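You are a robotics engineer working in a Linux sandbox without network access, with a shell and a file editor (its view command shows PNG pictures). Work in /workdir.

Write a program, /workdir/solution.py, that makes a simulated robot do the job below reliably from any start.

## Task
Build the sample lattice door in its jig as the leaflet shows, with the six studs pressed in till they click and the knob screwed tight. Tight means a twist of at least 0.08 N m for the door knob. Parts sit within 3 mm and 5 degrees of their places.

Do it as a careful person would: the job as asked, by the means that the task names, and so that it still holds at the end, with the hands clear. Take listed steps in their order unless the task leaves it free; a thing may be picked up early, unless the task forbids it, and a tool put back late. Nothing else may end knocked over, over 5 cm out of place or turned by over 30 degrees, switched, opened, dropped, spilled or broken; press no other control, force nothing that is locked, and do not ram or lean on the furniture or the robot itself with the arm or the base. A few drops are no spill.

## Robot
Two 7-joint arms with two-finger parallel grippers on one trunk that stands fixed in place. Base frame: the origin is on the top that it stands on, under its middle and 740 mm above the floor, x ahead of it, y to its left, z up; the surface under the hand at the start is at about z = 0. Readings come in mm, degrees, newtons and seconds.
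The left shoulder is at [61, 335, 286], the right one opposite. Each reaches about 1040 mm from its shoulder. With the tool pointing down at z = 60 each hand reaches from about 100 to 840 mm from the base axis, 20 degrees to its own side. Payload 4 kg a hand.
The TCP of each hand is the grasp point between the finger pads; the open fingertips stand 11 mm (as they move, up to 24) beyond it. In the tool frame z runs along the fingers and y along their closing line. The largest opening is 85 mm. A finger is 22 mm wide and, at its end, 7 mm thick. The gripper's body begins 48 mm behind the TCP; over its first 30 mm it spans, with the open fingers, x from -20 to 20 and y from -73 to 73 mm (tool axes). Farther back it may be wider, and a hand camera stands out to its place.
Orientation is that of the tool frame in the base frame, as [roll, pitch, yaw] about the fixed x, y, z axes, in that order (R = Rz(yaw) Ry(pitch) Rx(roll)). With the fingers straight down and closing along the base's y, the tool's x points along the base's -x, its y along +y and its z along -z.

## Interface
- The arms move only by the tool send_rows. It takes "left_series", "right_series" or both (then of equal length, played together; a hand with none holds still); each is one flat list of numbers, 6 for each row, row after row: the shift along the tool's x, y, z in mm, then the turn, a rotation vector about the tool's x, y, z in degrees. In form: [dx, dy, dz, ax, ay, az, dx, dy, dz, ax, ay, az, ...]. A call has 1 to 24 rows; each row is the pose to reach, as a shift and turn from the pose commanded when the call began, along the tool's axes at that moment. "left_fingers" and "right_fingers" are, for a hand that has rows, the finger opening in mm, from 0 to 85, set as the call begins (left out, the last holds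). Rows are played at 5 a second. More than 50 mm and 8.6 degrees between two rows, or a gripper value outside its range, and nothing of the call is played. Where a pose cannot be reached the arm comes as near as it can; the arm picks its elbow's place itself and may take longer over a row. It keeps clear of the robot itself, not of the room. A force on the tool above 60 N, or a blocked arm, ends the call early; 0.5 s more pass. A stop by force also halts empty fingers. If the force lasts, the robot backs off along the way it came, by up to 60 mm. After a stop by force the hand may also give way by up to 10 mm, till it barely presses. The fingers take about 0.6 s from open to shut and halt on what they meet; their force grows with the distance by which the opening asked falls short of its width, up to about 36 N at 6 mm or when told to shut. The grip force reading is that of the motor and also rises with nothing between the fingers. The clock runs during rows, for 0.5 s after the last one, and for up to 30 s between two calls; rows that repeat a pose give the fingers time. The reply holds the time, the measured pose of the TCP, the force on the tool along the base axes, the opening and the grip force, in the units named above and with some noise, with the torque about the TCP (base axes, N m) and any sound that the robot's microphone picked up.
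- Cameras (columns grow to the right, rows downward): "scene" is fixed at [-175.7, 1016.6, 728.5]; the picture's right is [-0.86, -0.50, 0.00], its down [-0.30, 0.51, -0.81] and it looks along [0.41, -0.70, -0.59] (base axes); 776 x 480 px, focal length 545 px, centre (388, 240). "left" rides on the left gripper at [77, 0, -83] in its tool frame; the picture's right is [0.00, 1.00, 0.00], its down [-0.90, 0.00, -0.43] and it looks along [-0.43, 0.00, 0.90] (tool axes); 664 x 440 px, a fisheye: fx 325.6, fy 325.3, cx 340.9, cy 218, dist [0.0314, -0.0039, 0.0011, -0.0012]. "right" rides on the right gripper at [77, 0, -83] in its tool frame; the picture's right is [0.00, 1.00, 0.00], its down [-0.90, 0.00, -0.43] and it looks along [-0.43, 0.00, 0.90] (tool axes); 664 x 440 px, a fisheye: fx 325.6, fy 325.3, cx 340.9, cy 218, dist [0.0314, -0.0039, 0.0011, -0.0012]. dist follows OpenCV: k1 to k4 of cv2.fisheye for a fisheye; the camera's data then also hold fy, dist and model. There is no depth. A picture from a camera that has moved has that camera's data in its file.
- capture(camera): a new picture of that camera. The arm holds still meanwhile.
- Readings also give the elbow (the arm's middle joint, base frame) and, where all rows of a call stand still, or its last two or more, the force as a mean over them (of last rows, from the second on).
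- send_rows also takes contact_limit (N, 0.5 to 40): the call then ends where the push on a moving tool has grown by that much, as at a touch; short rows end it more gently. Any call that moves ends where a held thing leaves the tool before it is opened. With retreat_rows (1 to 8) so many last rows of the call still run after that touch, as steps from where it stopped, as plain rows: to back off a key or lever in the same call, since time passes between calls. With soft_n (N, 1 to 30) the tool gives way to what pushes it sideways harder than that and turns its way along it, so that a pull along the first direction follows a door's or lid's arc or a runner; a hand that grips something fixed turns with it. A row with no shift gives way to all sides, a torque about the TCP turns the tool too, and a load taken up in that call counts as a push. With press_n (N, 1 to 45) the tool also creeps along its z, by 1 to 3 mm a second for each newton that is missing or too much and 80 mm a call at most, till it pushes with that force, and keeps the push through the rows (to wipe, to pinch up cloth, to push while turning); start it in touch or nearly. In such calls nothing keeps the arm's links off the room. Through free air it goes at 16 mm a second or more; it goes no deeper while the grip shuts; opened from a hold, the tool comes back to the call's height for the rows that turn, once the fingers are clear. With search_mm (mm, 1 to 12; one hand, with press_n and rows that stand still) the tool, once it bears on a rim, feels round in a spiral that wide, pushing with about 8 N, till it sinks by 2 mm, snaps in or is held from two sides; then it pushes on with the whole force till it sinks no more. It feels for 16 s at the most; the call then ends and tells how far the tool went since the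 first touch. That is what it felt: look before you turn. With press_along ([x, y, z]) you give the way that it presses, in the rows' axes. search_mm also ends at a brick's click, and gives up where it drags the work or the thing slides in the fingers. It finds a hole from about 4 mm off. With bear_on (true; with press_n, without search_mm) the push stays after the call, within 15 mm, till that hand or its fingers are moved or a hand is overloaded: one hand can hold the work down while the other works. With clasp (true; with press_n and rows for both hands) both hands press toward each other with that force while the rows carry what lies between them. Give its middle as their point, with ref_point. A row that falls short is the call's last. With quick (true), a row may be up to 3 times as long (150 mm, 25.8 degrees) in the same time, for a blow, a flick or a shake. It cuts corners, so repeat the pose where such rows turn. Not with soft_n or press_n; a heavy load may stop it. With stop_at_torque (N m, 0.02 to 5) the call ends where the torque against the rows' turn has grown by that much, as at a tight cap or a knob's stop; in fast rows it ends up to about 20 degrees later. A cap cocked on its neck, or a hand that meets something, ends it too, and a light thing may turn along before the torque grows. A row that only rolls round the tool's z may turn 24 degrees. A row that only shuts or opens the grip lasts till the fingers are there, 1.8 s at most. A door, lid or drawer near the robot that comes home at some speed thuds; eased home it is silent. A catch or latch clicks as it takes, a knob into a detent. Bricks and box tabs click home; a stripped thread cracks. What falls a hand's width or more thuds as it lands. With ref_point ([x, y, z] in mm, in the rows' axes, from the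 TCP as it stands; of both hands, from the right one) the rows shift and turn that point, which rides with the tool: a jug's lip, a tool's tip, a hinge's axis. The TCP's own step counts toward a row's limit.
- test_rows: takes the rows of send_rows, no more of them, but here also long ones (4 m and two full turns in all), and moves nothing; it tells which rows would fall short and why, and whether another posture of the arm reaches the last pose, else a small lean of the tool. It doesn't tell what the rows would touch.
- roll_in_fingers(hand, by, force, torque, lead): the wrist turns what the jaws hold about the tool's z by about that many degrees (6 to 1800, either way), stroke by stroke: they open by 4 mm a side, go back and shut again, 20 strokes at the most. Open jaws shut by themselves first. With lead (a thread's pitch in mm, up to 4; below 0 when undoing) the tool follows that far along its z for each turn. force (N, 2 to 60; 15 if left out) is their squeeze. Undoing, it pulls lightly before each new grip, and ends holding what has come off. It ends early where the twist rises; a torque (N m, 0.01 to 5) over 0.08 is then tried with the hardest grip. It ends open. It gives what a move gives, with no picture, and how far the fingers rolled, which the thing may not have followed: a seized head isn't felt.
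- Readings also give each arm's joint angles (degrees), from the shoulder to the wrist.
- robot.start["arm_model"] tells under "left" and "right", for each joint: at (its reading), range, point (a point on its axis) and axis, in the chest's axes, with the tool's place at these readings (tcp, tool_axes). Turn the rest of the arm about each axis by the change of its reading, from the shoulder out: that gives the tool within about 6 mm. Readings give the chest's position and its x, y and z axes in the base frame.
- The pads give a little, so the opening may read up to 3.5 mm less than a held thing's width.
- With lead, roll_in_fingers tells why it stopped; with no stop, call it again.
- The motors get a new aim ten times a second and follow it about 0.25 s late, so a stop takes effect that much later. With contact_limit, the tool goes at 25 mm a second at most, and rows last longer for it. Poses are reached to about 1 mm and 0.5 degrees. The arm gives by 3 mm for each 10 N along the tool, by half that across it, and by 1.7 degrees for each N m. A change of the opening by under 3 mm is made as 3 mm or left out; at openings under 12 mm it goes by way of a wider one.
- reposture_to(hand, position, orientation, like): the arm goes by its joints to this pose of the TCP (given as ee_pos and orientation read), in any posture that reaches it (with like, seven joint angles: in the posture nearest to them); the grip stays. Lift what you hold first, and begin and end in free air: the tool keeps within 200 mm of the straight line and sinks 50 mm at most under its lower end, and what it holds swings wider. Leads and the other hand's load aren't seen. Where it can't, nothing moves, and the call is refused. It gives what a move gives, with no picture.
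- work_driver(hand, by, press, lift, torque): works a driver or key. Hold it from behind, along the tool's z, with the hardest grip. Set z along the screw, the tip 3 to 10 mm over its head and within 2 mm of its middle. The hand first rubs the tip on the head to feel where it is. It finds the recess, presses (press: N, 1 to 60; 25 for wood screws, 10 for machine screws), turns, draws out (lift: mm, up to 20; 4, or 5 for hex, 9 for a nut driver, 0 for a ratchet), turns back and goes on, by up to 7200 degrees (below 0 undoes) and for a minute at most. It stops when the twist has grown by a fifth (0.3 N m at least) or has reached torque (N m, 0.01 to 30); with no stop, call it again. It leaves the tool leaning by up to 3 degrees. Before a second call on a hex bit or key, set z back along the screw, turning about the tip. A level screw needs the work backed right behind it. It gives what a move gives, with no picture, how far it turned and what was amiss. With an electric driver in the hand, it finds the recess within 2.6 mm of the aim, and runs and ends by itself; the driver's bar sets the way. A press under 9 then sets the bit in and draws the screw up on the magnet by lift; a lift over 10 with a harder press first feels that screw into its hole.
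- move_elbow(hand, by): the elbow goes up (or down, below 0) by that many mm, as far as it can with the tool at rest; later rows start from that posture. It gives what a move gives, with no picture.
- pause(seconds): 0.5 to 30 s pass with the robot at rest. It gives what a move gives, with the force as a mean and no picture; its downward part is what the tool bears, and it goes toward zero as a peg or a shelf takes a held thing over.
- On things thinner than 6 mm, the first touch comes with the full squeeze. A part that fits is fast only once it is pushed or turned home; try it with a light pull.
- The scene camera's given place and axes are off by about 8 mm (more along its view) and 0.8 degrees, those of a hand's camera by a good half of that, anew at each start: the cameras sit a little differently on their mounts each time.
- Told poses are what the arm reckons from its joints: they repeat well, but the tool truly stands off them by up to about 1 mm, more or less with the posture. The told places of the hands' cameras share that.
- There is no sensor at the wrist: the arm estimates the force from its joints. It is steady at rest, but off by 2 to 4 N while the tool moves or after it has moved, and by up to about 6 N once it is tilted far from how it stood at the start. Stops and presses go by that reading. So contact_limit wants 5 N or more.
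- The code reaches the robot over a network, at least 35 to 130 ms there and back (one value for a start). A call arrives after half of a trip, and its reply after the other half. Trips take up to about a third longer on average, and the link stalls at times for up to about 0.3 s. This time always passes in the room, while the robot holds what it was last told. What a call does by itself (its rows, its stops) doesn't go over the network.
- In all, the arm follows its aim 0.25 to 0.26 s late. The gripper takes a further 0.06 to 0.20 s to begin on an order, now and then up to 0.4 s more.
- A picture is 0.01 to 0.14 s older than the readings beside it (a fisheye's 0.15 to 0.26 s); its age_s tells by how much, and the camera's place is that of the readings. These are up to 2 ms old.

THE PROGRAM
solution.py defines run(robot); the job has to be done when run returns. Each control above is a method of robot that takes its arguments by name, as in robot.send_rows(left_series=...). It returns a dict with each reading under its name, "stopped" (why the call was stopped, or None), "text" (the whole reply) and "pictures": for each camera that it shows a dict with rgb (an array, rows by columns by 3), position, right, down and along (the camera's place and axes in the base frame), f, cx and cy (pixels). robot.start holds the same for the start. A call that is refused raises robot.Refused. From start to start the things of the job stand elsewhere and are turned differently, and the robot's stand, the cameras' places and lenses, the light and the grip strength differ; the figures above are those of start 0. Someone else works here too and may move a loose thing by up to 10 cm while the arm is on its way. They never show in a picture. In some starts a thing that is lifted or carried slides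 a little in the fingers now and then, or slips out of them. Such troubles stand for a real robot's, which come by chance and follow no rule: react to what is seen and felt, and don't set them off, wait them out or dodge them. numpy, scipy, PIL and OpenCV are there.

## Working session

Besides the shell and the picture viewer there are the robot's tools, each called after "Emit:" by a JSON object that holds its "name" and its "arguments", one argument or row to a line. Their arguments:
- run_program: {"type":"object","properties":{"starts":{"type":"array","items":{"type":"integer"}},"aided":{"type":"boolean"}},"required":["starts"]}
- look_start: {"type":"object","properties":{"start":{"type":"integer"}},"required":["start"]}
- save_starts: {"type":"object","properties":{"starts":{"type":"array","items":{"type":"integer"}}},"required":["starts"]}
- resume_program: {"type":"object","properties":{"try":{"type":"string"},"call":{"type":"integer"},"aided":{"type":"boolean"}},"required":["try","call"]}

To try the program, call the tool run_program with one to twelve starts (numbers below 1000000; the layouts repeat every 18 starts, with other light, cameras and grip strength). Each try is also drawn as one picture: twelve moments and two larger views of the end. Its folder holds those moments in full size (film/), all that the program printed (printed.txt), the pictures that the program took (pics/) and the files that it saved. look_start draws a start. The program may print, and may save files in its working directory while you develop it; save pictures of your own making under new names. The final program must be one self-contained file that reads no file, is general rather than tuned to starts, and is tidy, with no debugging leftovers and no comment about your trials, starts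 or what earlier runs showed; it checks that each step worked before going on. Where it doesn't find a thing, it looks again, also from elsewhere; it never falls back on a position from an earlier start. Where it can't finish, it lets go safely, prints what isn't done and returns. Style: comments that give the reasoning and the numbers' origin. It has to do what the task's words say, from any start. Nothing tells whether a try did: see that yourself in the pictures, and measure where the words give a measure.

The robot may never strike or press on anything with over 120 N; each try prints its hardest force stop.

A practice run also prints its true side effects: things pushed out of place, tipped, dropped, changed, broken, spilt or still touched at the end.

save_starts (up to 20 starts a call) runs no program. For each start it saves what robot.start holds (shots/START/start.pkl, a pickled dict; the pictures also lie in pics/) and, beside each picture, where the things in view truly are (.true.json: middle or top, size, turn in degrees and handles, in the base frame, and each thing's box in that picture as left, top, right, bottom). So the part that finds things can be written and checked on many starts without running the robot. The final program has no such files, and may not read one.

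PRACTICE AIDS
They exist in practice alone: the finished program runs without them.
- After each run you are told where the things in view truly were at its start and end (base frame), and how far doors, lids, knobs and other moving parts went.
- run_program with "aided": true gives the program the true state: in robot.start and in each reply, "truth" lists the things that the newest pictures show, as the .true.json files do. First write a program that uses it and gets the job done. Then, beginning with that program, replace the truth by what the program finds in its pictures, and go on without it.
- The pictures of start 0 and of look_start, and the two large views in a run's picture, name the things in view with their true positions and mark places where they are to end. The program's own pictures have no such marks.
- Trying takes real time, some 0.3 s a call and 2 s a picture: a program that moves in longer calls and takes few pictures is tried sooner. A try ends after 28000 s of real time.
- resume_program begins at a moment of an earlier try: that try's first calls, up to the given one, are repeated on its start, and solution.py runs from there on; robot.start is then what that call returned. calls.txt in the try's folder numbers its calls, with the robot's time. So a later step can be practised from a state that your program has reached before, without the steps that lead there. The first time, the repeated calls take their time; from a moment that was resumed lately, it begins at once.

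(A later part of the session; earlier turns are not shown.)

```bash
cd /workdir; cat dev/t65.py; cat dev/t66.py; cat src/i_job.py
```

```text
import sys,glob,cv2,numpy as np
run=sys.argv[1]; starts=sys.argv[3:]
ims=[]
for s in starts:
    fs=sorted(glob.glob(f'/workdir/runs/{run}_start{s}/pics/*.png'),key=lambda f:int(f.split('/')[-1].split('_')[0]))
    im=cv2.imread(fs[-2])[0:400,100:580]
    im=cv2.resize(im,None,fx=1.1,fy=1.1,interpolation=cv2.INTER_CUBIC)
    cv2.putText(im,s,(5,22),0,.8,(255,255,255),2); ims.append(im)
while len(ims)%3: ims.append(ims[0]*0)
cv2.imwrite(sys.argv[2],np.vstack([np.hstack(ims[i:i+3]) for i in range(0,len(ims),3)]))
import sys,glob,cv2,numpy as np
run=sys.argv[1]; ims=[]
for n in sys.argv[3].split(','):
    f=glob.glob(f'/workdir/runs/{run}/pics/{int(n):03d}_*.png')[0]
    im=cv2.resize(cv2.imread(f)[:, 60:620],None,fx=.7,fy=.7,interpolation=cv2.INTER_AREA)
    cv2.putText(im,n,(5,22),0,.8,(255,255,255),2); ims.append(im)
while len(ims)%4: ims.append(ims[0]*0)
cv2.imwrite(sys.argv[2],np.vstack([np.hstack(ims[i:i+4]) for i in range(0,len(ims),4)]))


# ---------------------------------------------------------------------------
# Handling the parts
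# ---------------------------------------------------------------------------

class Seat:
    """A part's place in the door's frame.  depth: how far it sinks between other things on its way there."""

    def __init__(self, kind, pose, depth, turns=(0,)):
        self.kind, self.pose, self.depth, self.turns = kind, pose, depth, turns
        self.thing, self.fast, self.failures = None, kind not in ("stud", "knob"), 0


def leaflet_steps():
    """The seats, step by step as the leaflet numbers them (its step 1 is the jig itself)."""
    either, any_way = (0, 180), range(0, 360, 15)
    return [
        [Seat("hinge stile", at(y=STILE_Y), 4), Seat("lock stile", at(y=-STILE_Y), 4)],
        [Seat(kind, flat(x, 0, 90), 10) for kind, x in zip(("kick rail", "lock rail", "head rail"), RAIL_X)],
        [Seat("stud", at(x, y, FRAME_TOP), STUD_SHANK, any_way) for y in (STILE_Y, -STILE_Y) for x in RAIL_X],
        [Seat("muntin", at(PANEL_X, 0, LAP_FLOOR), 10, either)],
        [Seat("panel", at(PANEL_X, y, LAP_FLOOR), 12, either) for y in (32.5, -32.5)],
        [Seat("long bar", at(LATTICE_X, y, LAP_FLOOR), 10, either) for y in BAR_Y],
        [Seat("short bar", flat(x, 0, 90, LAP_FLOOR), 12, either) for x in BAR_X],
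        [Seat("knob", at(PIN_X, PIN_Y - STILE_Y, FRAME_TOP), PIN_TOP - FRAME_TOP, range(0, 360, 30))],
    ]


STUD_HANGS = 9.5  # a stud is let go that far over its seat, with the pads' lowest corner 2 mm over the rail
THREAD = 5.5  # the knob's thread meets the pin's that far over the stile; its pitch is 1 mm
STROKE = 120  # degrees that the wrist turns the knob in one go
TWIST = 0.2  # N m: the task asks for 0.08, and the arm reads a twist only to about 0.1


class Handler(Planner):
    # --- Looking closely

    def inspect(self, thing, picture, kinds):
        """Measure a loose thing and its neighbours anew, for someone may have moved them.  False if it is gone."""
        self.take_stock([picture])
        if thing not in self.loose:
            return False
        for other in self.loose:
            if other is not thing and solids_of([other]).gap(solids_of([thing]), 40) < 40:
                seen, quality, _ = self.refit(other, [picture], [other.kind], [other.roll])
                if quality > SURE and seen.pose[:3, 0] @ other.pose[:3, 0] > 0:
                    other.expect(seen.pose, seen.spread)
        # Rails and stiles differ by a few pockets, each worth about 4 in evidence.  In doubt, look from more sides.
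        pictures = [picture]
        for twists in ((45, 90, 0), (-90, -135, 180), (135, -45), None):
            seen, quality, lead = self.refit(thing, pictures, [thing.kind] if thing.handled else kinds, thing.rolls)
            trace("inspected", seen.kind, seen.roll, step_between(thing.pose, seen.pose), quality, lead)  # DBG
            if not twists or (quality > SURE and (lead > 6 or len(FAMILY_OF[thing.kind].kinds) * len(thing.rolls) == 1)):
                break
            pictures += filter(None, [self.look(thing.place, 190, twists=twists)])
        if quality <= SURE:
            self.loose.remove(thing)
            self.lost = thing
            self.find_lost()
            return False
        thing.kind, thing.roll = seen.kind, seen.roll
        thing.expect(seen.pose, seen.spread)
        return True

    def refit(self, thing, pictures, kinds, rolls):
        rest = [other for other in self.things if other is not thing]
        if tuple(thing.spread) == TUMBLED:
            seen = thing.moved(thing.pose)
            refine(pictures, [seen], [seen], rest)
            return seen, agreement(pictures, seen, rest)[0], math.inf
        return identify(pictures, FAMILY_OF[thing.kind], thing.pose, rest, kinds, rolls)

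    def measure_held(self, plan):
        """The held thing's pose against the door, from one picture that shows them both."""
        arm, thing = plan.arm, plan.thing
        picture = arm.picture()
        thing.pose = arm.pose @ plan.in_hand
        self.align(picture, thing)
        tool = picture.told @ picture.slack.pose @ inverse(arm.camera)

        def fit(pose, leeway, spread, afresh=True):
            seen = Thing(thing.kind, pose, spread, thing.roll)
            search([picture], seen, self.fitted, leeway)
            if afresh:
                seen.expect(seen.pose, spread)
            refine([picture], [seen], [seen], self.fitted, (3, 2, 2))
            return seen.pose, *agreement([picture], seen, self.fitted)

        # The pads fix the thing across them; along them it may have slid and tipped.  One picture tells little of a
        # shift along the line of sight, so the thing is taken to sit as before unless it clearly doesn't.
        picked = tool @ plan.as_picked
        if isinstance(thing.shape, Turned):
            across = np.abs(plan.as_picked[1, :3]) > 0.9
            spread = np.r_[np.where(np.abs(plan.goal[2, :3]) > 0.9, 1.2, 0.5), np.where(across, 1, 0.5)]
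            pivot = at(*apply(plan.grasp.pose, (0, 0, fingertip(plan.grasp.width) - 6)))
            tips = [pivot @ stepped(at(), np.r_[0, 0, 0, angle * across]) @ inverse(pivot) for angle in (45, 65, 85, -70, -90)]
            steady, *others = [fit(picked, np.r_[leeway * ~across, 0, 0, 0], spread, False) for leeway in (3, 7)]
            others += [fit(picked @ tip, np.r_[7 * ~across, 9 * across], spread) for tip in tips]
            margin = 5
        else:
            steady = max((fit(pose, (1, 0.7, 0, 0, 0, 0.5), (1, 0.5, 0.7, 0.5, 0.7, 0.5)) for pose in (tool @ plan.in_hand, picked)),
                         key=lambda entry: entry[2])
            leeways = [(7, 0, 7, 0, 6, 0)] + [(20, 0, 20, 0, 17, 0)] * int(steady[1] < SURE + 0.1)
            others, margin = [fit(steady[0], leeway, (3, 0.5, 3, 0.5, 3, 0.5)) for leeway in leeways], 3.5
        best = max(others, key=lambda entry: entry[2])
        pose, quality, _ = best if best[2] > steady[2] + margin else steady
        thing.pose = pose if quality > 0.3 else picked
        plan.in_hand = inverse(tool) @ thing.pose
        trace("in hand", step_between(plan.as_picked, plan.in_hand).round(2).tolist(), quality, best[2] - steady[2])  # DBG
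        return thing.pose

    def misfit(self, thing, pictures):
        """How far the worst corner of a thing lies from where it belongs; infinite if it isn't seen near there."""
        others = [other for other in self.things if other is not thing]
        seen = Thing(thing.kind, thing.pose, (1.5, 1.5, 3, 1, 2, 1) if isinstance(thing.shape, Blocks) else (2,) * 6)
        search(pictures, seen, others, (2, 2, 4, 0, 3, 0))
        refine(pictures, [seen], [seen], others, (3, 2, 2))
        quality, error = agreement(pictures, seen, others)[0], length(seen.corners - thing.corners).max()
        trace("misfit", thing.kind, step_between(thing.pose, seen.pose).round(2).tolist(), error, quality)  # DBG
        return error if quality > SURE else math.inf

    # --- Taking and carrying

    def pick(self, plan):
        arm, thing = plan.arm, plan.thing
        arm.arrive(plan.near_pick, 20, opening=plan.opening)
        arm.move(plan.pick, 5, contact_limit=7)
        if arm.pose[2, 3] > plan.pick[2, 3] + 2:
            raise Mishap(f"the fingers met something on their way down to the {thing.kind}")
        arm.set_fingers(0)
        gripped = abs(arm.width - plan.grasp.width) < 3.5
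        # A long part that someone has pushed along its length feels the same, so it takes a look to tell.
        if gripped and isinstance(thing.shape, Blocks):
            picture = arm.picture()
            seen = Thing(thing.kind, arm.pose @ plan.in_hand, (3, 1.5, 0.7, 0.7, 0.5, 1), thing.roll)
            search([picture], seen, (), (6, 1.5, 0, 0, 0, 1))
            refine([picture], [seen], [seen], (), (3, 2, 2))
            if agreement([picture], seen, ())[0] > 0.36:
                plan.as_picked = plan.in_hand = inverse(arm.pose) @ seen.pose
            else:
                gripped = self.setbacks[arm, plan.grasp] > 1
            trace("gripped", agreement([picture], seen, ())[0], step_between(inverse(plan.grasp.pose), plan.in_hand))  # DBG
        if not gripped:
            arm.set_fingers(max(plan.opening, arm.width + 4))
            raise Mishap(f"the fingers did not close on the {thing.kind} as they should")
        self.loose.remove(thing)
        self.held, thing.handled = plan, True
        self.carry(rows_between(arm.aim, plan.over_pick, 15))

    def holding(self):
        arm = self.held.arm
        return abs(arm.width - self.held.grasp.width) < 4.5 and "left the tool" not in arm.text

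    def carry(self, rows):
        self.held.arm.glide(rows)
        self.check_hold()

    def check_hold(self):
        if not self.holding():
            raise Mishap(f"the {self.held.thing.kind} is no longer held")

    def carry_over(self, plan):
        arm = plan.arm
        # Gently, so that a part that slips out of the fingers does not tumble far.
        route = arm.way_to(plan.over_place, plan.carried, self.obstacles(arm), 28)
        if not route:
            raise Mishap(f"there is no way for the {plan.thing.kind}")
        maybe_drop(self, plan, route[0])  # DBG
        self.carry(route[0])

    def let_go(self, plan, spare):
        """Open by no more than the neighbours allow, and back away upward."""
        arm = plan.arm
        plan.thing.pose = arm.pose @ plan.in_hand
        arm.set_fingers(plan.grasp.width + spare)
        self.held, self.lost = None, plan.thing
        arm.lift(16, 6)
        arm.lift(max(5, plan.over_place[2, 3] - arm.aim[2, 3]), 25, opening=plan.wide)

    def lay_down(self, plan):
        arm = plan.arm
        self.carry_over(plan)
        arm.move(raised(plan.place, 16), 20)
        self.check_hold()
        arm.feel_down(raised(plan.place, -2), 3, 2 + 4)
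        self.check_hold()
        self.let_go(plan, 8)
        plan.thing.expect(plan.goal, ON_BENCH)
        self.loose.append(plan.thing)
        self.lost = None

    def put_aside(self, plan):
        aside = self.plan_to_lay_down(plan)
        if aside:
            return self.lay_down(aside)
        # With no way to a free spot, it is set down on whatever is below.
        plan.arm.feel_down(raised(plan.arm.aim, -200), 4, 0)
        self.let_go(plan, 8)
        self.find_lost()

    def hand_over(self, holding, taking):
        giver, taker, thing = holding.arm, taking.arm, taking.thing
        self.carry_over(holding)
        thing.pose, thing.handled = giver.pose @ self.held.in_hand @ holding.thing.shape.axis, True
        grip = thing.pose @ taking.grasp.pose
        if not self.travel(taker, grip @ at(z=-STAND_OFF), taking.opening):
            raise Mishap(f"the other hand finds no way to the {thing.kind}")
        try:
            self.carry([giver.aim])
            taker.arrive(grip @ at(z=-25), 15, 1.2)
            taker.move(grip, 5, contact_limit=8)
            if length((taker.pose - grip)[:3, 3]) < 4:
                taker.set_fingers(0)
            if abs(taker.width - taking.grasp.width) > 3.5:
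                raise Mishap(f"the other hand does not get hold of the {thing.kind}")
            self.held = taking
        finally:
            free = holding if self.held is taking else taking
            free.arm.set_fingers(free.grasp.width + SPARE)
            free.arm.move(free.arm.aim @ at(z=-STAND_OFF), 10)
            self.park(free.arm)
        self.carry([taker.aim])

    def set_upright(self, goals):
        """One hand can't turn a part about its length on the bench, so the other one takes it from it and lays it down.

        If that hand reaches no spot from which the part can go on, it gives it back.
        """
        for _ in range(2):
            plans = self.plan_to_hand_over(self.held)
            if not plans:
                break
            trace("HAND-OVER", plans[1].pick[:3, 3], plans[1].grasp.pose[:3, 3])  # DBG
            self.hand_over(*plans)
            aside = self.plan_to_lay_down(self.held, goals)
            if aside:
                return self.lay_down(aside)
        raise Mishap(f"there is no way to lay the {self.held.thing.kind} down upright")

    # --- Fitting

    def line_up(self, plan, clear):
        """Bring the held thing that far over its goal, by sight.  Gives the tool's pose with the thing at its goal."""
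        arm = plan.arm
        for _ in range(3):
            seen = self.measure_held(plan)
            if length(step_between(plan.as_picked, plan.in_hand)[3:]) > 20:
                raise Mishap(f"the {plan.thing.kind} has tipped in the fingers")
            change, there = step_between(seen, raised(plan.goal, clear)), plan.goal @ inverse(seen) @ arm.pose
            # What the arm is off its aim partly stays with it and partly changes with each move.
            aim = there @ stepped(at(), step_between(arm.pose, arm.aim) / 2)
            self.carry(rows_between(arm.aim, raised(aim, clear), 12))
            if length(change[:3]) < 1.5 and length(change[3:]) < 1:
                break
        return aim, there[2, 3]

    def lower(self, plan, aim, level):
        """Go down till something is felt.  Gives the height that is left."""
        plan.arm.move(aim, 2.5, contact_limit=6)
        self.check_hold()
        trace("lowered", plan.arm.pose[2, 3] - level)  # DBG
        return plan.arm.pose[2, 3] - level

    def insert(self, plan):
        """Lower a wooden part into its laps or pockets, which leave it about 0.4 mm all round, or the knob on its pin."""
        arm, seat = plan.arm, plan.seat
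        rests = THREAD + 1 if seat.kind == "knob" else 0
        for attempt in range(4):
            aim, level = self.line_up(plan, seat.depth + 5)
            if self.lower(plan, raised(aim, -2), level) > rests + 1:
                arm.rub(6, plan.goal[:3, 3], 1.5 + attempt / 2)
                self.check_hold()
                trace("rubbed", arm.pose[2, 3] - level)  # DBG
            if arm.pose[2, 3] < level + rests + 1.5:
                return self.let_go(plan, 10 if rests else 4.5)
            self.carry(rows_between(arm.aim, raised(arm.aim, seat.depth + 6), 6))
        raise Mishap(f"the {seat.kind} does not go into its place")

    def insert_stud(self, plan):
        """The stud's point leads it in from 1 mm off; failing that, try round about."""
        arm = plan.arm
        # Toward and away from the camera first, for that way its place is least sure.
        for shift in ((0, 0), (0, -1), (0, 1), (1, 0), (-1, 0), (0, -2.2), (0, 2.2), (0, 0)):
            aim, level = self.line_up(plan, 12)
            # However the stud sits between them, the fingers go down to the same height.
            slid = step_between(plan.as_picked, plan.in_hand)[0]
            aim = raised(at(*plan.goal[:3, 1:3] @ shift) @ aim, slid)
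            if self.lower(plan, aim, level + slid) < 2:
                # A stud that has missed may also tip over in the fingers without being felt.
                point = apply(inverse(plan.goal) @ self.measure_held(plan), (-STUD_SHANK, 0, 7))
                if math.hypot(point[1], point[2] - 7) < 5:
                    return self.let_go(plan, 10)
            self.carry(rows_between(arm.aim, raised(aim, 12), 5))
        raise Mishap("the stud does not find its hole")

    # --- Work with the shut fingertips

    def touch(self, *points, over=14):
        """Bring the shut fingertips of some hand down on one of the points.  Gives the arm, and its pose if they were on it."""
        options, things = [], solids_of(self.things)
        for arm, point, tilt, turn in itertools.product(self.arms, points, (0, 6, -6, 12, -12, 20, -20), range(0, 360, 30)):
            pose = at(*point) @ Grasp(0, 0, turn=turn, pitch=tilt).pose
            strain = self.strain(arm, raised(pose, 4), 0, arm.fixtures + arm.column + things, 1)
            if strain is not None:
                way = step_between(arm.pose, pose)
                strain += 1.5 * abs(tilt) + 4 * length(point - points[0])
                options.append((strain + length(way[3:]) / 20 + 12 * (not self.other(arm).parked), arm, pose))
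        for _, arm, pose in sorted(options, key=lambda option: option[0])[:20]:
            if self.travel(arm, raised(pose, over + 16), 0):
                arm.arrive(raised(pose, over), 20, 1.2)
                arm.feel_down(raised(pose, -7), 3, 7 + 4)
                trace("touched", arm.pose[2, 3] - pose[2, 3], round(math.degrees(math.acos(min(1, -pose[2, 2])))))  # DBG
                return arm, pose
        raise Mishap("no arm gets over the spot")

    def top_of(self, thing, x):
        point = apply(thing.pose, (x, 0, 0))
        return np.r_[point[:2], solids_of([thing]).tops(point[None])]

    def press_home(self, thing):
        """Feel toward both ends whether a wooden part lies as low as it should, and rub it in where it doesn't."""
        reach, sound = 0.55 * bounds(thing.shape)[1][0], 0
        for x in (reach, -reach) * 2:
            arm, pose = self.touch(self.top_of(thing, x), over=28)
            # A touch reads about 1 mm low, give or take 1.5; the shallowest seats, the stiles', are 3 mm deep.
            height = arm.pose[2, 3] - pose[2, 3]
            if 1.2 < height < 11:
                arm.rub(8, thing.place, 2)
                sound, height = 0, arm.pose[2, 3] - pose[2, 3]
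                trace("rubbed", height)  # DBG
            arm.lift(30)
            sound = sound + 1 if -3.5 < height < 1.5 else 0
            if sound == 2 or not -5 < height < 11:
                break
        return sound == 2

    def drag(self, thing, shift, *points):
        """The fingertips grip a part better than the bench does."""
        arm, _ = self.touch(*points)
        arm.press(7, [arm.aim] * 3)
        arm.press(7, rows_between(arm.aim, shift @ arm.aim, 4))
        arm.lift(40, 8)
        thing.expect(shift @ thing.pose, ON_BENCH)

    def roll_out(self, thing):
        """Roll a cornered stud or knob toward the open, each time by another of the three best ways, and find it anew."""
        self.loose.remove(thing)
        self.lost = thing
        walls = solids_of(other for other in self.things if other is not self.jig or thing.place[2] < 6)
        walls += MAST + self.room + self.arms[0].column + self.arms[1].column
        shifts = [at(*apply(rz(yaw_of(self.jig.pose) + bearing), (20, 0, 0))) for bearing in range(0, 360, 45)]
        shifts.sort(key=lambda shift: -solids_of([thing.moved(shift @ thing.pose)]).gap(walls, 30))
        self.setbacks[thing.kind] += 1
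        end = apply(thing.pose @ thing.shape.axis, (0, *thing.shape.profile[0]))
        top = max(end, head_of(thing) + (0, 0, thing.shape.profile[:, 0].max()), key=lambda point: point[2])
        # The fingertips are 14 mm thick, so they may have to stand off the top's middle, and need room 4 mm below it.
        points = [top - (0, 0, 4) + part * shifts[0][:3, 3] for part in (0, 0.2, 0.4)]
        self.drag(thing, shifts[(self.setbacks[thing.kind] - 1) % 3], *points)
        self.find_lost()

    def press_stud(self, seat):
        """Push the head down till it clicks; push fits take 5 to 45 N."""
        clicks = sum(arm.clicks for arm in self.arms)
        arm, _ = self.touch(apply(self.door @ seat.pose, (0, 0, STUD_HEAD)))
        for force in (20, 32, 45, 45):
            arm.press(force, [arm.aim] * 7)
            seat.fast = sum(arm.clicks for arm in self.arms) > clicks
            if seat.fast:
                break
        trace("stud pressed", force, seat.fast, arm.pose[2, 3])  # DBG
        arm.lift(35)
        if not seat.fast:
            raise Mishap("a stud does not click")

    # --- The knob

    def reach_round(self, head):
        """Bring an open hand down round the knob's head, as nearly along the pin as an arm can be there.

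        Gives the arm, its pose, and whether the hand stands upright with room to turn all the way round.
        """
        options = []
        for arm, lean, side in itertools.product(self.arms, range(8), range(0, 360, 30)):
            # The pads bear on the head 4.5 mm from their tips.
            poses = [at(*head) @ rz(side) @ ry(lean) @ rz(-turn) @ DOWN @ at(z=4.5 - fingertip(24)) for turn in range(0, 360, 15)]
            ease = min(arm.ease(poses[0]), arm.ease(raised(poses[0], -THREAD)), arm.ease(raised(poses[0], 35)))
            if ease > 1.8 and (lean or not side):
                clear = np.array([hand_solids(38).along(pose).gap(arm.fixtures + arm.column) > 0 for pose in poses])
                free = clear.all() and not lean
                for i, pose in enumerate(poses):
                    # A stroke goes on from the pose in which the hand stands.
                    if np.roll(clear, 2 - i)[:STROKE // 15 + 5].all():
                        cost = 10 * lean + 15 * (not free) + max(0, 20 - ease) + length(step_between(arm.pose, pose)[3:]) / 60
                        options.append((cost, arm, pose, free))
        for _, arm, pose, free in sorted(options, key=lambda option: option[0])[:60]:
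            for approach in self.approaches(arm, raised(pose, 35), 36):
                if -130 < approach[2][6] < (120 if free else 140 - STROKE):
                    self.go(arm, approach, 36)
                    arm.arrive(raised(pose, 20), 20)
                    arm.move(pose, 5, contact_limit=7)
                    if arm.pose[2, 3] > pose[2, 3] + 2:
                        raise Mishap("the fingers met something on their way down to the knob")
                    return arm, pose, free
        raise Mishap("no arm gets round the knob")

    def tighten(self, seat):
        """Roll the knob in the fingers till the twist rises, then feel that it has come down on the stile."""
        arm, pose, free = self.reach_round(apply(self.door @ seat.pose, (0, 0, 19.5 + 4)))
        # A cramped or leaning hand makes single strokes, and is set back on the knob after each.
        angle = 720 if free else STROKE
        for turned in range(angle, 10 * 360, angle):
            arm.read(self.robot.roll_in_fingers(hand=arm.name, by=float(angle), force=15.0, torque=TWIST, lead=1.0))
            arm.aim, arm.opening, reason = arm.pose, arm.width, arm.text.partition("stopped:")[2]
            trace_move(arm, pose, {})  # DBG
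            if reason:
                break
            if not free:
                arm.move(raised(pose, -min(4, turned / 360)))
        arm.set_fingers(36)
        arm.lift(35, 8)
        if "rose to the torque" not in reason:
            raise Mishap("the knob does not get tight")
        seat.thing.pose = self.door @ seat.pose
        arm, pose = self.touch(apply(self.door @ seat.pose, (0, 0, bounds(SHAPES["knob"])[1][2])))
        # The flat of leaning fingertips meets the dome after their corner has passed it.
        seat.fast = arm.pose[2, 3] < pose[2, 3] + 1.5 - 9 * length(pose[:2, 2])
        arm.lift(30)
        if not seat.fast:
            raise Mishap("the knob is not yet down on the stile")
```

```bash
cd /workdir; ls runs/028_start75/pics/*.png | xargs -n1 basename | tr '\n' ' '; echo; tail -150 runs/028_start75/calls.txt | cut -c1-150 | head -120; cat src/j_job.py
```

```text
000_left.png 000_right.png 000_scene.png 004_left.png 008_right.png 014_left.png 016_left.png 025_left.png 027_left.png 035_left.png 044_left.png 049_left.png 053_right.png 056_right.png 058_right.png 061_right.png 063_right.png 067_right.png 073_right.png 076_right.png 083_right.png 090_right.png 092_right.png 119_left.png 129_left.png 133_left.png 135_left.png 153_left.png 161_left.png 164_left.png 166_left.png 183_left.png 186_left.png 191_left.png 195_left.png 197_left.png 213_left.png 220_left.png 223_left.png 225_left.png 227_left.png 244_left.png 253_left.png 255_left.png 258_left.png 263_left.png 265_left.png 276_left.png 278_left.png 282_left.png 286_left.png 292_left.png 302_left.png 304_left.png 307_left.png 311_left.png 315_left.png 324_left.png 326_left.png 330_left.png 332_left.png 335_left.png 340_left.png 343_left.png 356_left.png 375_left.png 383_left.png 385_left.png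 388_left.png 392_left.png 396_left.png 398_left.png 400_left.png 402_left.png 404_left.png 406_left.png 409_left.png 411_left.png 413_left.png 415_left.png 417_left.png 419_left.png 422_left.png 424_left.png 426_left.png 428_left.png 430_left.png 432_left.png 435_left.png 437_left.png 439_left.png 441_left.png 443_left.png 445_left.png 448_left.png 450_left.png 452_left.png 454_left.png 456_left.png 458_left.png 460_left.png 463_left.png 465_left.png 467_left.png 469_left.png 471_left.png 473_left.png 475_left.png 478_left.png 480_left.png 482_left.png 484_left.png 486_left.png 488_left.png 490_left.png 493_left.png 495_left.png 497_left.png 499_left.png 501_left.png 503_left.png 505_left.png 507_left.png 510_left.png 512_left.png 514_left.png 516_left.png 518_left.png 520_left.png 522_left.png 524_left.png 526_left.png 529_left.png 531_left.png 533_left.png 535_left.png 537_left.png 539_left.png 541_left.png 543_left.png 545_left.png 548_left.png 550_left.png 552_left.png 554_left.png 556_left.png 558_left.png 560_left.png 562_left.png 564_left.png 567_left.png 569_left.png 571_left.png 573_left.png 575_left.png 577_left.png 579_left.png 581_left.png 583_left.png 586_left.png 588_left.png 590_left.png 592_left.png 594_left.png 596_left.png 598_left.png 600_left.png 602_left.png 604_left.png 606_left.png 609_left.png 611_left.png 613_left.png 615_left.png 617_left.png 619_left.png 621_left.png 623_left.png 625_left.png 627_left.png 630_left.png 632_left.png 634_left.png 636_left.png 638_left.png 640_left.png 642_left.png 
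436 1094.8 s send_rows
437 1094.8 s capture
438 1108.5 s send_rows
439 1108.6 s capture
440 1117.5 s send_rows
441 1117.6 s capture
442 1119.5 s send_rows
443 1119.5 s capture
444 1133.6 s send_rows
445 1133.7 s capture
446 1142.9 s send_rows
447 1143.0 s capture
448 1145.1 s send_rows
449 1145.2 s capture
450 1158.4 s send_rows
451 1158.5 s capture
452 1166.6 s send_rows
453 1166.7 s capture
454 1168.8 s send_rows
455 1168.8 s capture
456 1181.3 s send_rows
457 1181.5 s capture
458 1190.1 s send_rows
459 1190.2 s capture
460 1192.1 s send_rows
461 1192.2 s capture
462 1206.1 s send_rows
463 1206.2 s capture
464 1214.9 s send_rows
465 1215.0 s capture
466 1217.1 s send_rows
467 1217.1 s capture
468 1230.6 s send_rows
469 1230.7 s capture
470 1240.1 s send_rows
471 1240.2 s capture
472 1242.3 s send_rows
473 1242.4 s capture
474 1255.7 s send_rows
475 1255.8 s capture
476 1264.9 s send_rows
477 1264.9 s capture
478 1266.8 s send_rows
479 1266.9 s capture
480 1281.1 s send_rows
481 1281.2 s capture
482 1290.5 s send_rows
483 1290.5 s capture
484 1292.6 s send_rows
485 1292.7 s capture
486 1306.9 s send_rows
487 1307.0 s capture
488 1316.1 s send_rows
489 1316.2 s capture
490 1318.3 s send_rows
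491 1318.4 s capture
492 1332.4 s send_rows
493 1332.5 s capture
494 1341.5 s send_rows
495 1341.6 s capture
496 1343.5 s send_rows
497 1343.5 s capture
498 1356.5 s send_rows
499 1356.5 s capture
500 1364.6 s send_rows
501 1364.7 s capture
502 1366.8 s send_rows
503 1366.8 s capture
504 1379.1 s send_rows
505 1379.2 s capture
506 1388.1 s send_rows
507 1388.2 s capture
508 1390.3 s send_rows
509 1390.3 s capture
510 1404.2 s send_rows
511 1404.3 s capture
512 1412.6 s send_rows
513 1412.7 s capture
514 1414.6 s send_rows
515 1414.7 s capture
516 1426.4 s send_rows
517 1426.5 s capture
518 1435.6 s send_rows
519 1435.7 s capture
520 1437.6 s send_rows
521 1437.6 s capture
522 1451.7 s send_rows
523 1451.8 s capture
524 1462.1 s send_rows
525 1462.2 s capture
526 1464.1 s send_rows
527 1464.2 s capture
528 1478.1 s send_rows
529 1478.2 s capture
530 1487.6 s send_rows
531 1487.8 s capture
532 1489.8 s send_rows
533 1489.8 s capture
534 1504.3 s send_rows
535 1504.4 s capture
536 1513.2 s send_rows
537 1513.3 s capture
538 1515.2 s send_rows
539 1515.2 s capture
540 1526.3 s send_rows
541 1526.4 s capture
542 1533.8 s send_rows
543 1533.8 s capture
544 1535.7 s send_rows
545 1535.8 s capture
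546 1545.4 s send_rows
547 1545.5 s capture
548 1554.2 s send_rows
549 1554.3 s capture
550 1556.2 s send_rows
551 1556.2 s capture
552 1568.8 s send_rows
553 1568.8 s capture
554 1576.7 s send_rows
555 1576.8 s capture


# ---------------------------------------------------------------------------
# The job
# ---------------------------------------------------------------------------

class Job(Handler):
    def __init__(self, robot):
        super().__init__(robot)
        self.steps = leaflet_steps()
        self.due = []  # the seats of the step under way
        self.plan = None  # the plan under way
        self.mishap = None  # what went wrong last, till the hands have recovered from it
        self.doubt = False  # whether a mishap may have put a fitted part out of its seat
        self.built = False

    def goals_for(self, seat, thing):
        """The poses in which the fingers may let go of the thing."""
        hanging = at(z=STUD_HANGS * (seat.kind == "stud")) @ inverse(thing.shape.axis) if isinstance(thing.shape, Turned) else at()
        return [self.door @ seat.pose @ rz(turn) @ hanging for turn in seat.turns]

    def direct_options(self, seat, thing):
        return self.options(thing, self.goals_for(seat, thing), grasps_for(thing.kind, thing.roll, True))

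    def choose(self, seats, things):
        """The easiest plan that brings one of the things to one of the seats, or else nearer to that; or None."""
        self.ways, choices = {}, []
        for thing in things:
            # The seat of its own kind, or else of a kind that it may turn out to be on a closer look.
            seat = min(seats, key=lambda seat: seat.kind != thing.kind)
            thing.kind = seat.kind
            if thing.overturned:
                plan = self.first_passable(self.options(thing, [thing.pose], grasps_for(thing.kind, thing.roll, False)))
                if plan:
                    return plan
            else:
                choices.append((self.direct_options(seat, thing) if seat in self.due else [], thing, seat))
        # A thing that lies on top of others goes first, for it may be in the way.
        for group in ([choice for choice in choices if (choice[1].place[2] < 3) == low] for low in (False, True)):
            for options, _, seat in sorted(group, key=lambda choice: choice[0][0][0] if choice[0] else math.inf):
                plan = self.first_passable(options)
                if plan:
                    plan.seat = seat
                    return plan
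            for _, thing, seat in group:
                plan = self.plan_by_way_of_bench(thing, self.goals_for(seat, thing))
                if plan:
                    return plan
        return None

    def make_room(self, things):
        """No arm can take any of these: make sure that this is so by a fresh look, and drag one out."""
        thing = things[0]
        self.loose.remove(thing)
        self.loose.append(thing)
        picture = self.look(thing.place, 190)
        if picture and not self.inspect(thing, picture, [thing.kind]):
            return
        takers = self.takers(thing)
        tried = all(self.setbacks[self.arms[0], grasp] for grasp in takers[:1])
        if tried and isinstance(thing.shape, Turned):
            bars = [(bar.kind == "long bar", solids_of([bar]).gap(solids_of([thing]), 200), bar) for bar in self.things
                    if "bar" in bar.kind and bar.place[2] > BOARD_TOP]
            # No finger fits beside a knob in the lattice.  The short bars lie on the long ones, so they go first.
            caged = any(gap < 20 for _, gap, _ in bars)
            return self.lift_out(min(bars, key=lambda entry: entry[:2])[2]) if caged else self.roll_out(thing)
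        shift = self.way_out(thing) if tried else None
        if shift is None:
            # The next try is to weigh other grasps.
            self.setbacks.update(itertools.product(self.arms, takers))
            raise Mishap(f"no arm can take a {thing.kind} to its place")
        self.drag(thing, shift, self.top_of(thing, 25 * ("stile" in thing.kind)))

    def lift_out(self, bar):
        plan = self.first_passable(self.options(bar, [bar.pose], grasps_for(bar.kind, 0, True)))
        if not plan:
            raise Mishap(f"no arm can lift a {bar.kind} out")
        self.plan = plan
        self.go(plan.arm, plan.approach, plan.wide)
        for seat in itertools.chain(*self.steps):
            if seat.thing is bar:
                self.fitted.remove(bar)
                self.loose.append(bar)
                seat.thing = None
        self.pick(plan)
        self.put_aside(plan)

    def parts_for(self, seats):
        family = FAMILY_OF[seats[0].kind]
        if not any(thing.kind in family.kinds for thing in self.loose):
            self.find_lost() if self.lost else self.seek([family], self.plan.pick[:3, 3] if self.plan else self.jig.place)
        things = [thing for thing in self.loose if thing.kind in family.kinds]
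        if not things:
            if isinstance(SHAPES[seats[0].kind], Turned):
                # The next search is to take in the door, where a small thing may have fallen unseen.
                self.lost = Thing(seats[0].kind, self.door)
                self.lost.handled = True
            raise Mishap(f"no {seats[0].kind} is to be seen")
        return things

    def fit_next(self, seats, things):
        """Take one of the things to one of the seats, or to a spot on the bench from which that can be done."""
        plan = self.choose(seats, things)
        if plan:
            self.plan, things = plan, [plan.thing]
            trace("PLAN", plan.thing.kind, plan.arm.name, "seat" if plan.seat else "ROLLED" if plan.thing.overturned else "detour", plan.thing.place, plan.grasp.pose[:3, 3], plan.grasp.cost)  # DBG
            self.go(plan.arm, plan.approach, plan.wide)
            if not self.inspect(plan.thing, plan.arm.picture(), sorted({seat.kind for seat in seats})):
                return
            plan = self.choose(seats, things)
        if not plan:
            return self.make_room(things)
        self.plan = plan
        self.go(plan.arm, plan.approach, plan.wide)
        self.pick(plan)
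        if plan.thing.overturned:
            seat = next(seat for seat in seats if seat.kind == plan.thing.kind)
            return self.set_upright(self.goals_for(seat, Thing(seat.kind, plan.thing.pose)))
        if not plan.seat:
            return self.lay_down(plan)
        self.carry_over(plan)
        self.insert_stud(plan) if plan.seat.kind == "stud" else self.insert(plan)
        if not self.confirm(plan):
            self.find_lost()
            raise Mishap(f"the {plan.seat.kind} does not sit in its place")

    def confirm(self, plan):
        """Enter the plan's thing as fitted if it is felt or seen in its seat."""
        seat = plan.seat
        pose = {"stud": raised(plan.goal, -STUD_HANGS), "knob": raised(self.door @ seat.pose, THREAD)}.get(seat.kind, plan.goal)
        thing = Thing(seat.kind, pose)
        thing.handled = True
        if isinstance(thing.shape, Blocks):
            sits = self.press_home(thing)
        else:
            # A stud or knob that stands there at all is in its hole or on its pin.
            picture = plan.arm.picture()
            self.align(picture, thing)
            sits = self.misfit(thing, [picture]) < 6
        if sits:
            seat.thing, self.lost = thing, None
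            self.fitted.append(thing)
        return sits

    def unseat(self, seat):
        self.fitted.remove(seat.thing)
        self.lost, seat.thing = seat.thing, None

    def recover(self):
        """After a mishap: raise the hands clear, find what has fallen, and lay down what is still held."""
        plan, fallen = self.held, self.held and not self.holding()
        if fallen:
            plan.thing.pose = plan.arm.lately @ plan.in_hand
            self.held, self.lost = None, plan.thing
            trace("DROPPED", plan.thing.kind, plan.thing.place)  # DBG
            plan.arm.set_fingers(plan.opening)
        self.doubt |= bool(plan) and solids_of([plan.thing.moved(plan.arm.pose @ plan.in_hand)]).gap(solids_of(self.fitted), 60) < 60
        for arm in self.arms:
            lowest = hand_solids(arm.opening).along(arm.pose)
            lowest = (lowest.poses[:, 2, 3] - lowest.extents[:, 2]).min()
            if lowest < CARRY + 20:
                arm.move(raised(arm.aim, CARRY + 22 - lowest), 10)
        if fallen:
            over_seat = plan.seat and length(plan.thing.place[:2] - plan.goal[:2, 3]) < 8
            if over_seat:
                plan.arm.set_fingers(plan.wide)
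            if not (over_seat and self.confirm(plan)):
                self.find_lost()
        elif plan:
            self.put_aside(plan)

    def persist(self, done, action, tries):
        """Go on with the action till the step is done, and recover from whatever goes wrong on the way."""
        for _ in range(tries):
            try:
                if self.mishap:
                    self.recover()
                self.mishap = None
                if not done():
                    action()
                if done():
                    return
            except Exception as error:  # a refused call or a failed fit is no more a reason to give up than a slip
                print("Trying again:", error)
                trace("MISHAP", error if isinstance(error, Mishap) else traceback.format_exc())  # DBG
                self.mishap = error
                if self.plan and "left the tool" not in str(error):
                    self.setbacks[self.plan.arm, self.plan.grasp] += 1
        raise Mishap(self.mishap or "no headway is made")

    def fasten(self, seat):
        """Press a stud in or screw the knob on.  If that fails, see whether it is still there."""
        try:
            self.press_stud(seat) if seat.kind == "stud" else self.tighten(seat)
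        except Mishap:
            self.recover()
            thing, seat.failures = seat.thing, seat.failures + 1
            pictures = self.two_looks(thing.place, 190)
            # The head of a toppled stud may lie just where it should stand, so the two have to be weighed.
            fallen, _ = self.fallen_fit(pictures, thing, 25)
            standing = self.misfit(thing, pictures) < 9
            evidence = [agreement(pictures, pose, self.things[:1])[1] for pose in (thing, fallen)]
            trace("standing", standing, evidence, fallen.place)  # DBG
            if pictures and (not standing or seat.kind == "stud" and evidence[1] > evidence[0] + 10):
                self.unseat(seat)
            elif seat.failures == 3:
                print(f"In doubt: a {seat.kind} stands in its place, but gave no sign of being fast")
                seat.fast = True
            raise

    def headway(self):
        return self.built + sum(1 + seat.fast for seat in itertools.chain(*self.steps) if seat.thing)

    def advance(self):
        """Go on with the leaflet's first step that is not complete."""
        self.due = next((seats for seats in self.steps if not all(seat.thing and seat.fast for seat in seats)), [])
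        empty = [seat for seat in self.due if not seat.thing]
        fallen_in = [thing for thing in self.loose if thing.kind == "knob" and thing.handled and thing.place[2] > 6]
        if fallen_in:
            self.fit_next(self.steps[-1], fallen_in)
        elif (self.doubt and not self.lost) or not self.due:
            self.doubt = False
            self.built = self.check_door() and not self.due
        elif empty:
            self.fit_next(empty, self.parts_for(empty))
        else:
            self.fasten(next(seat for seat in self.due if not seat.fast))

    def clear_jig(self):
        """Studs that lie awkwardly beside the jig are moved first, while the frame is not yet in the hand's way."""
        seats = [seat for seat in itertools.chain(*self.steps) if seat.kind == "stud"]

        def awkward():
            return [thing for thing in self.loose if thing.kind == "stud"
                    and solids_of([thing]).gap(solids_of([self.jig]), 20) < 20 and not self.direct_options(seats[0], thing)]

        with contextlib.suppress(Mishap):
            self.persist(lambda: not awkward(), lambda: self.fit_next(seats, awkward()), len(awkward()) + 2)

    def check_door(self):
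        """Look at the wooden parts from two sides, feel each that leaves a doubt, and give up one that is out of its seat."""
        pictures = self.two_looks(self.door[:3, 3], 260)
        for picture in pictures:
            self.align(picture)
        # A stile under a rail, or a rail with a stud through it, can't have moved.
        held_down = sum(any(seat.thing for seat in seats) for seats in self.steps[1:3])
        for seat in reversed(list(itertools.chain(*self.steps[held_down:]))):
            thing = seat.thing
            if thing and isinstance(thing.shape, Blocks) and self.misfit(thing, pictures) > 3.5 and not self.press_home(thing):
                self.unseat(seat)
                self.find_lost()
                return False
        return True

    def build(self):
        self.persist(lambda: self.surveyed, self.first_survey, 3)
        dump(self)  # DBG
        self.clear_jig()
        while not self.built:
            # The longest way round, for a knob in the lattice, takes five bars out and in again; any of these may slip.
            so_far = self.headway()
            self.persist(lambda: self.headway() > so_far, self.advance, 40)

    def stand_down(self):
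        """Leave nothing in the fingers, and the hands clear of the bench."""
        def park():
            for arm in self.arms * bool(self.jig):
                self.park(arm)

        self.recover()
        self.persist(lambda: not self.jig or all(arm.parked for arm in self.arms), park, 3)


def run(robot):
    job = Job(robot)
    for part in (job.build, job.stand_down):
        try:
            part()
        except (Mishap, robot.Refused) as mishap:
            print("Stopped:", mishap)
    undone = [seat.kind + (" (not fast)" if seat.thing else "")
              for seat in itertools.chain(*job.steps) if not (seat.thing and seat.fast)]
    print("Not done: " + ", ".join(undone) if undone else "The door is built.")
```

View /workdir/runs/028_start75/film.png

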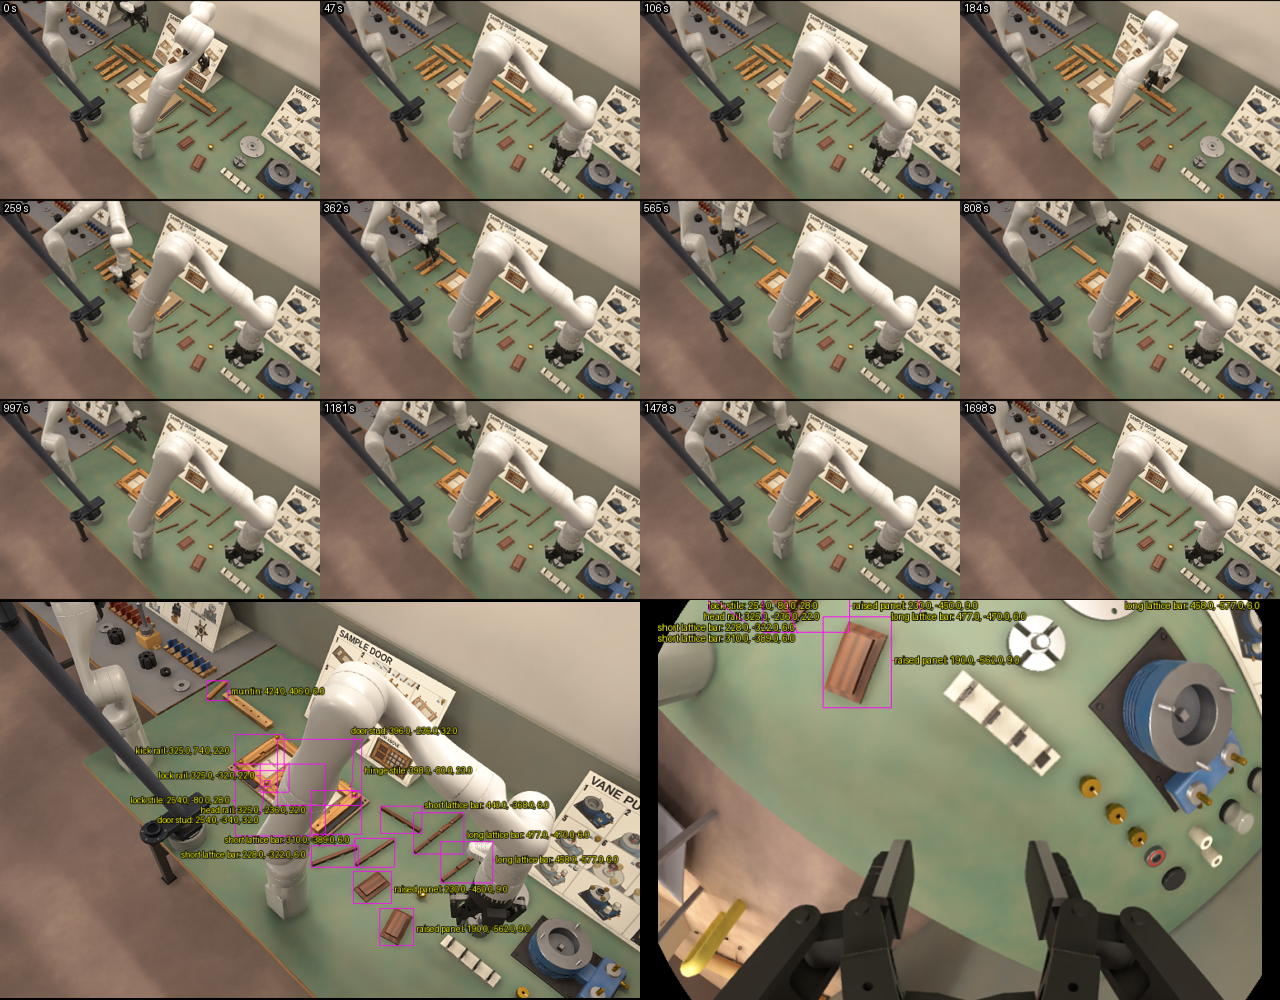

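```bash
cd /workdir; python3 dev/t66.py 028_start75 pics/p.png 4,14,311,315,324,326,330,332,335,340,343,356,375,383,385,388,392,396,398,400; sed -n 300,400p runs/028_start75/calls.txt | awk '{printf "%s %s %s | ", $1,$2,$4}'
```

```text
300 623.3 send_rows | 301 625.9 send_rows | 302 626.0 capture | 303 643.0 send_rows | 304 644.1 send_rows | 305 645.1 send_rows | 306 646.1 send_rows | 307 647.1 send_rows | 308 648.1 send_rows | 309 649.9 send_rows | 310 651.0 send_rows | 311 652.2 send_rows | 312 654.6 send_rows | 313 671.2 send_rows | 314 671.2 capture | 315 684.5 send_rows | 316 685.7 send_rows | 317 686.7 send_rows | 318 687.7 send_rows | 319 688.7 send_rows | 320 689.6 send_rows | 321 691.5 send_rows | 322 692.4 send_rows | 323 694.0 send_rows | 324 699.5 send_rows | 325 704.7 send_rows | 326 705.9 send_rows | 327 708.1 send_rows | 328 709.1 send_rows | 329 710.5 send_rows | 330 711.7 send_rows | 331 716.0 send_rows | 332 716.1 capture | 333 718.9 send_rows | 334 720.0 send_rows | 335 721.8 send_rows | 336 723.0 send_rows | 337 724.5 send_rows | 338 728.4 send_rows | 339 728.5 capture | 340 730.4 send_rows | 341 730.5 capture | 342 732.3 send_rows | 343 734.1 send_rows | 344 734.2 capture | 345 736.2 send_rows | 346 737.6 send_rows | 347 738.6 send_rows | 348 738.8 capture | 349 758.0 send_rows | 350 761.0 send_rows | 351 761.0 capture | 352 763.3 send_rows | 353 763.4 capture | 354 775.4 send_rows | 355 775.4 capture | 356 783.6 send_rows | 357 783.7 capture | 358 785.9 send_rows | 359 785.9 capture | 360 800.2 send_rows | 361 800.3 capture | 362 808.2 send_rows | 363 808.3 capture | 364 810.4 send_rows | 365 810.4 capture | 366 822.1 send_rows | 367 822.1 capture | 368 830.4 send_rows | 369 830.5 capture | 370 832.5 send_rows | 371 832.6 capture | 372 845.8 send_rows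 | 373 845.9 capture | 374 853.0 send_rows | 375 853.1 capture | 376 855.1 send_rows | 377 855.2 capture | 378 868.5 send_rows | 379 868.6 capture | 380 876.9 send_rows | 381 877.0 capture | 382 879.1 send_rows | 383 879.2 capture | 384 891.3 send_rows | 385 891.4 capture | 386 898.8 send_rows | 387 898.9 capture | 388 900.7 send_rows | 389 900.8 capture | 390 914.3 send_rows | 391 914.4 capture | 392 922.3 send_rows | 393 922.3 capture | 394 924.4 send_rows | 395 924.5 capture | 396 937.7 send_rows | 397 937.8 capture | 398 947.0 send_rows | 399 947.1 capture | 400 949.2 send_rows | 
```

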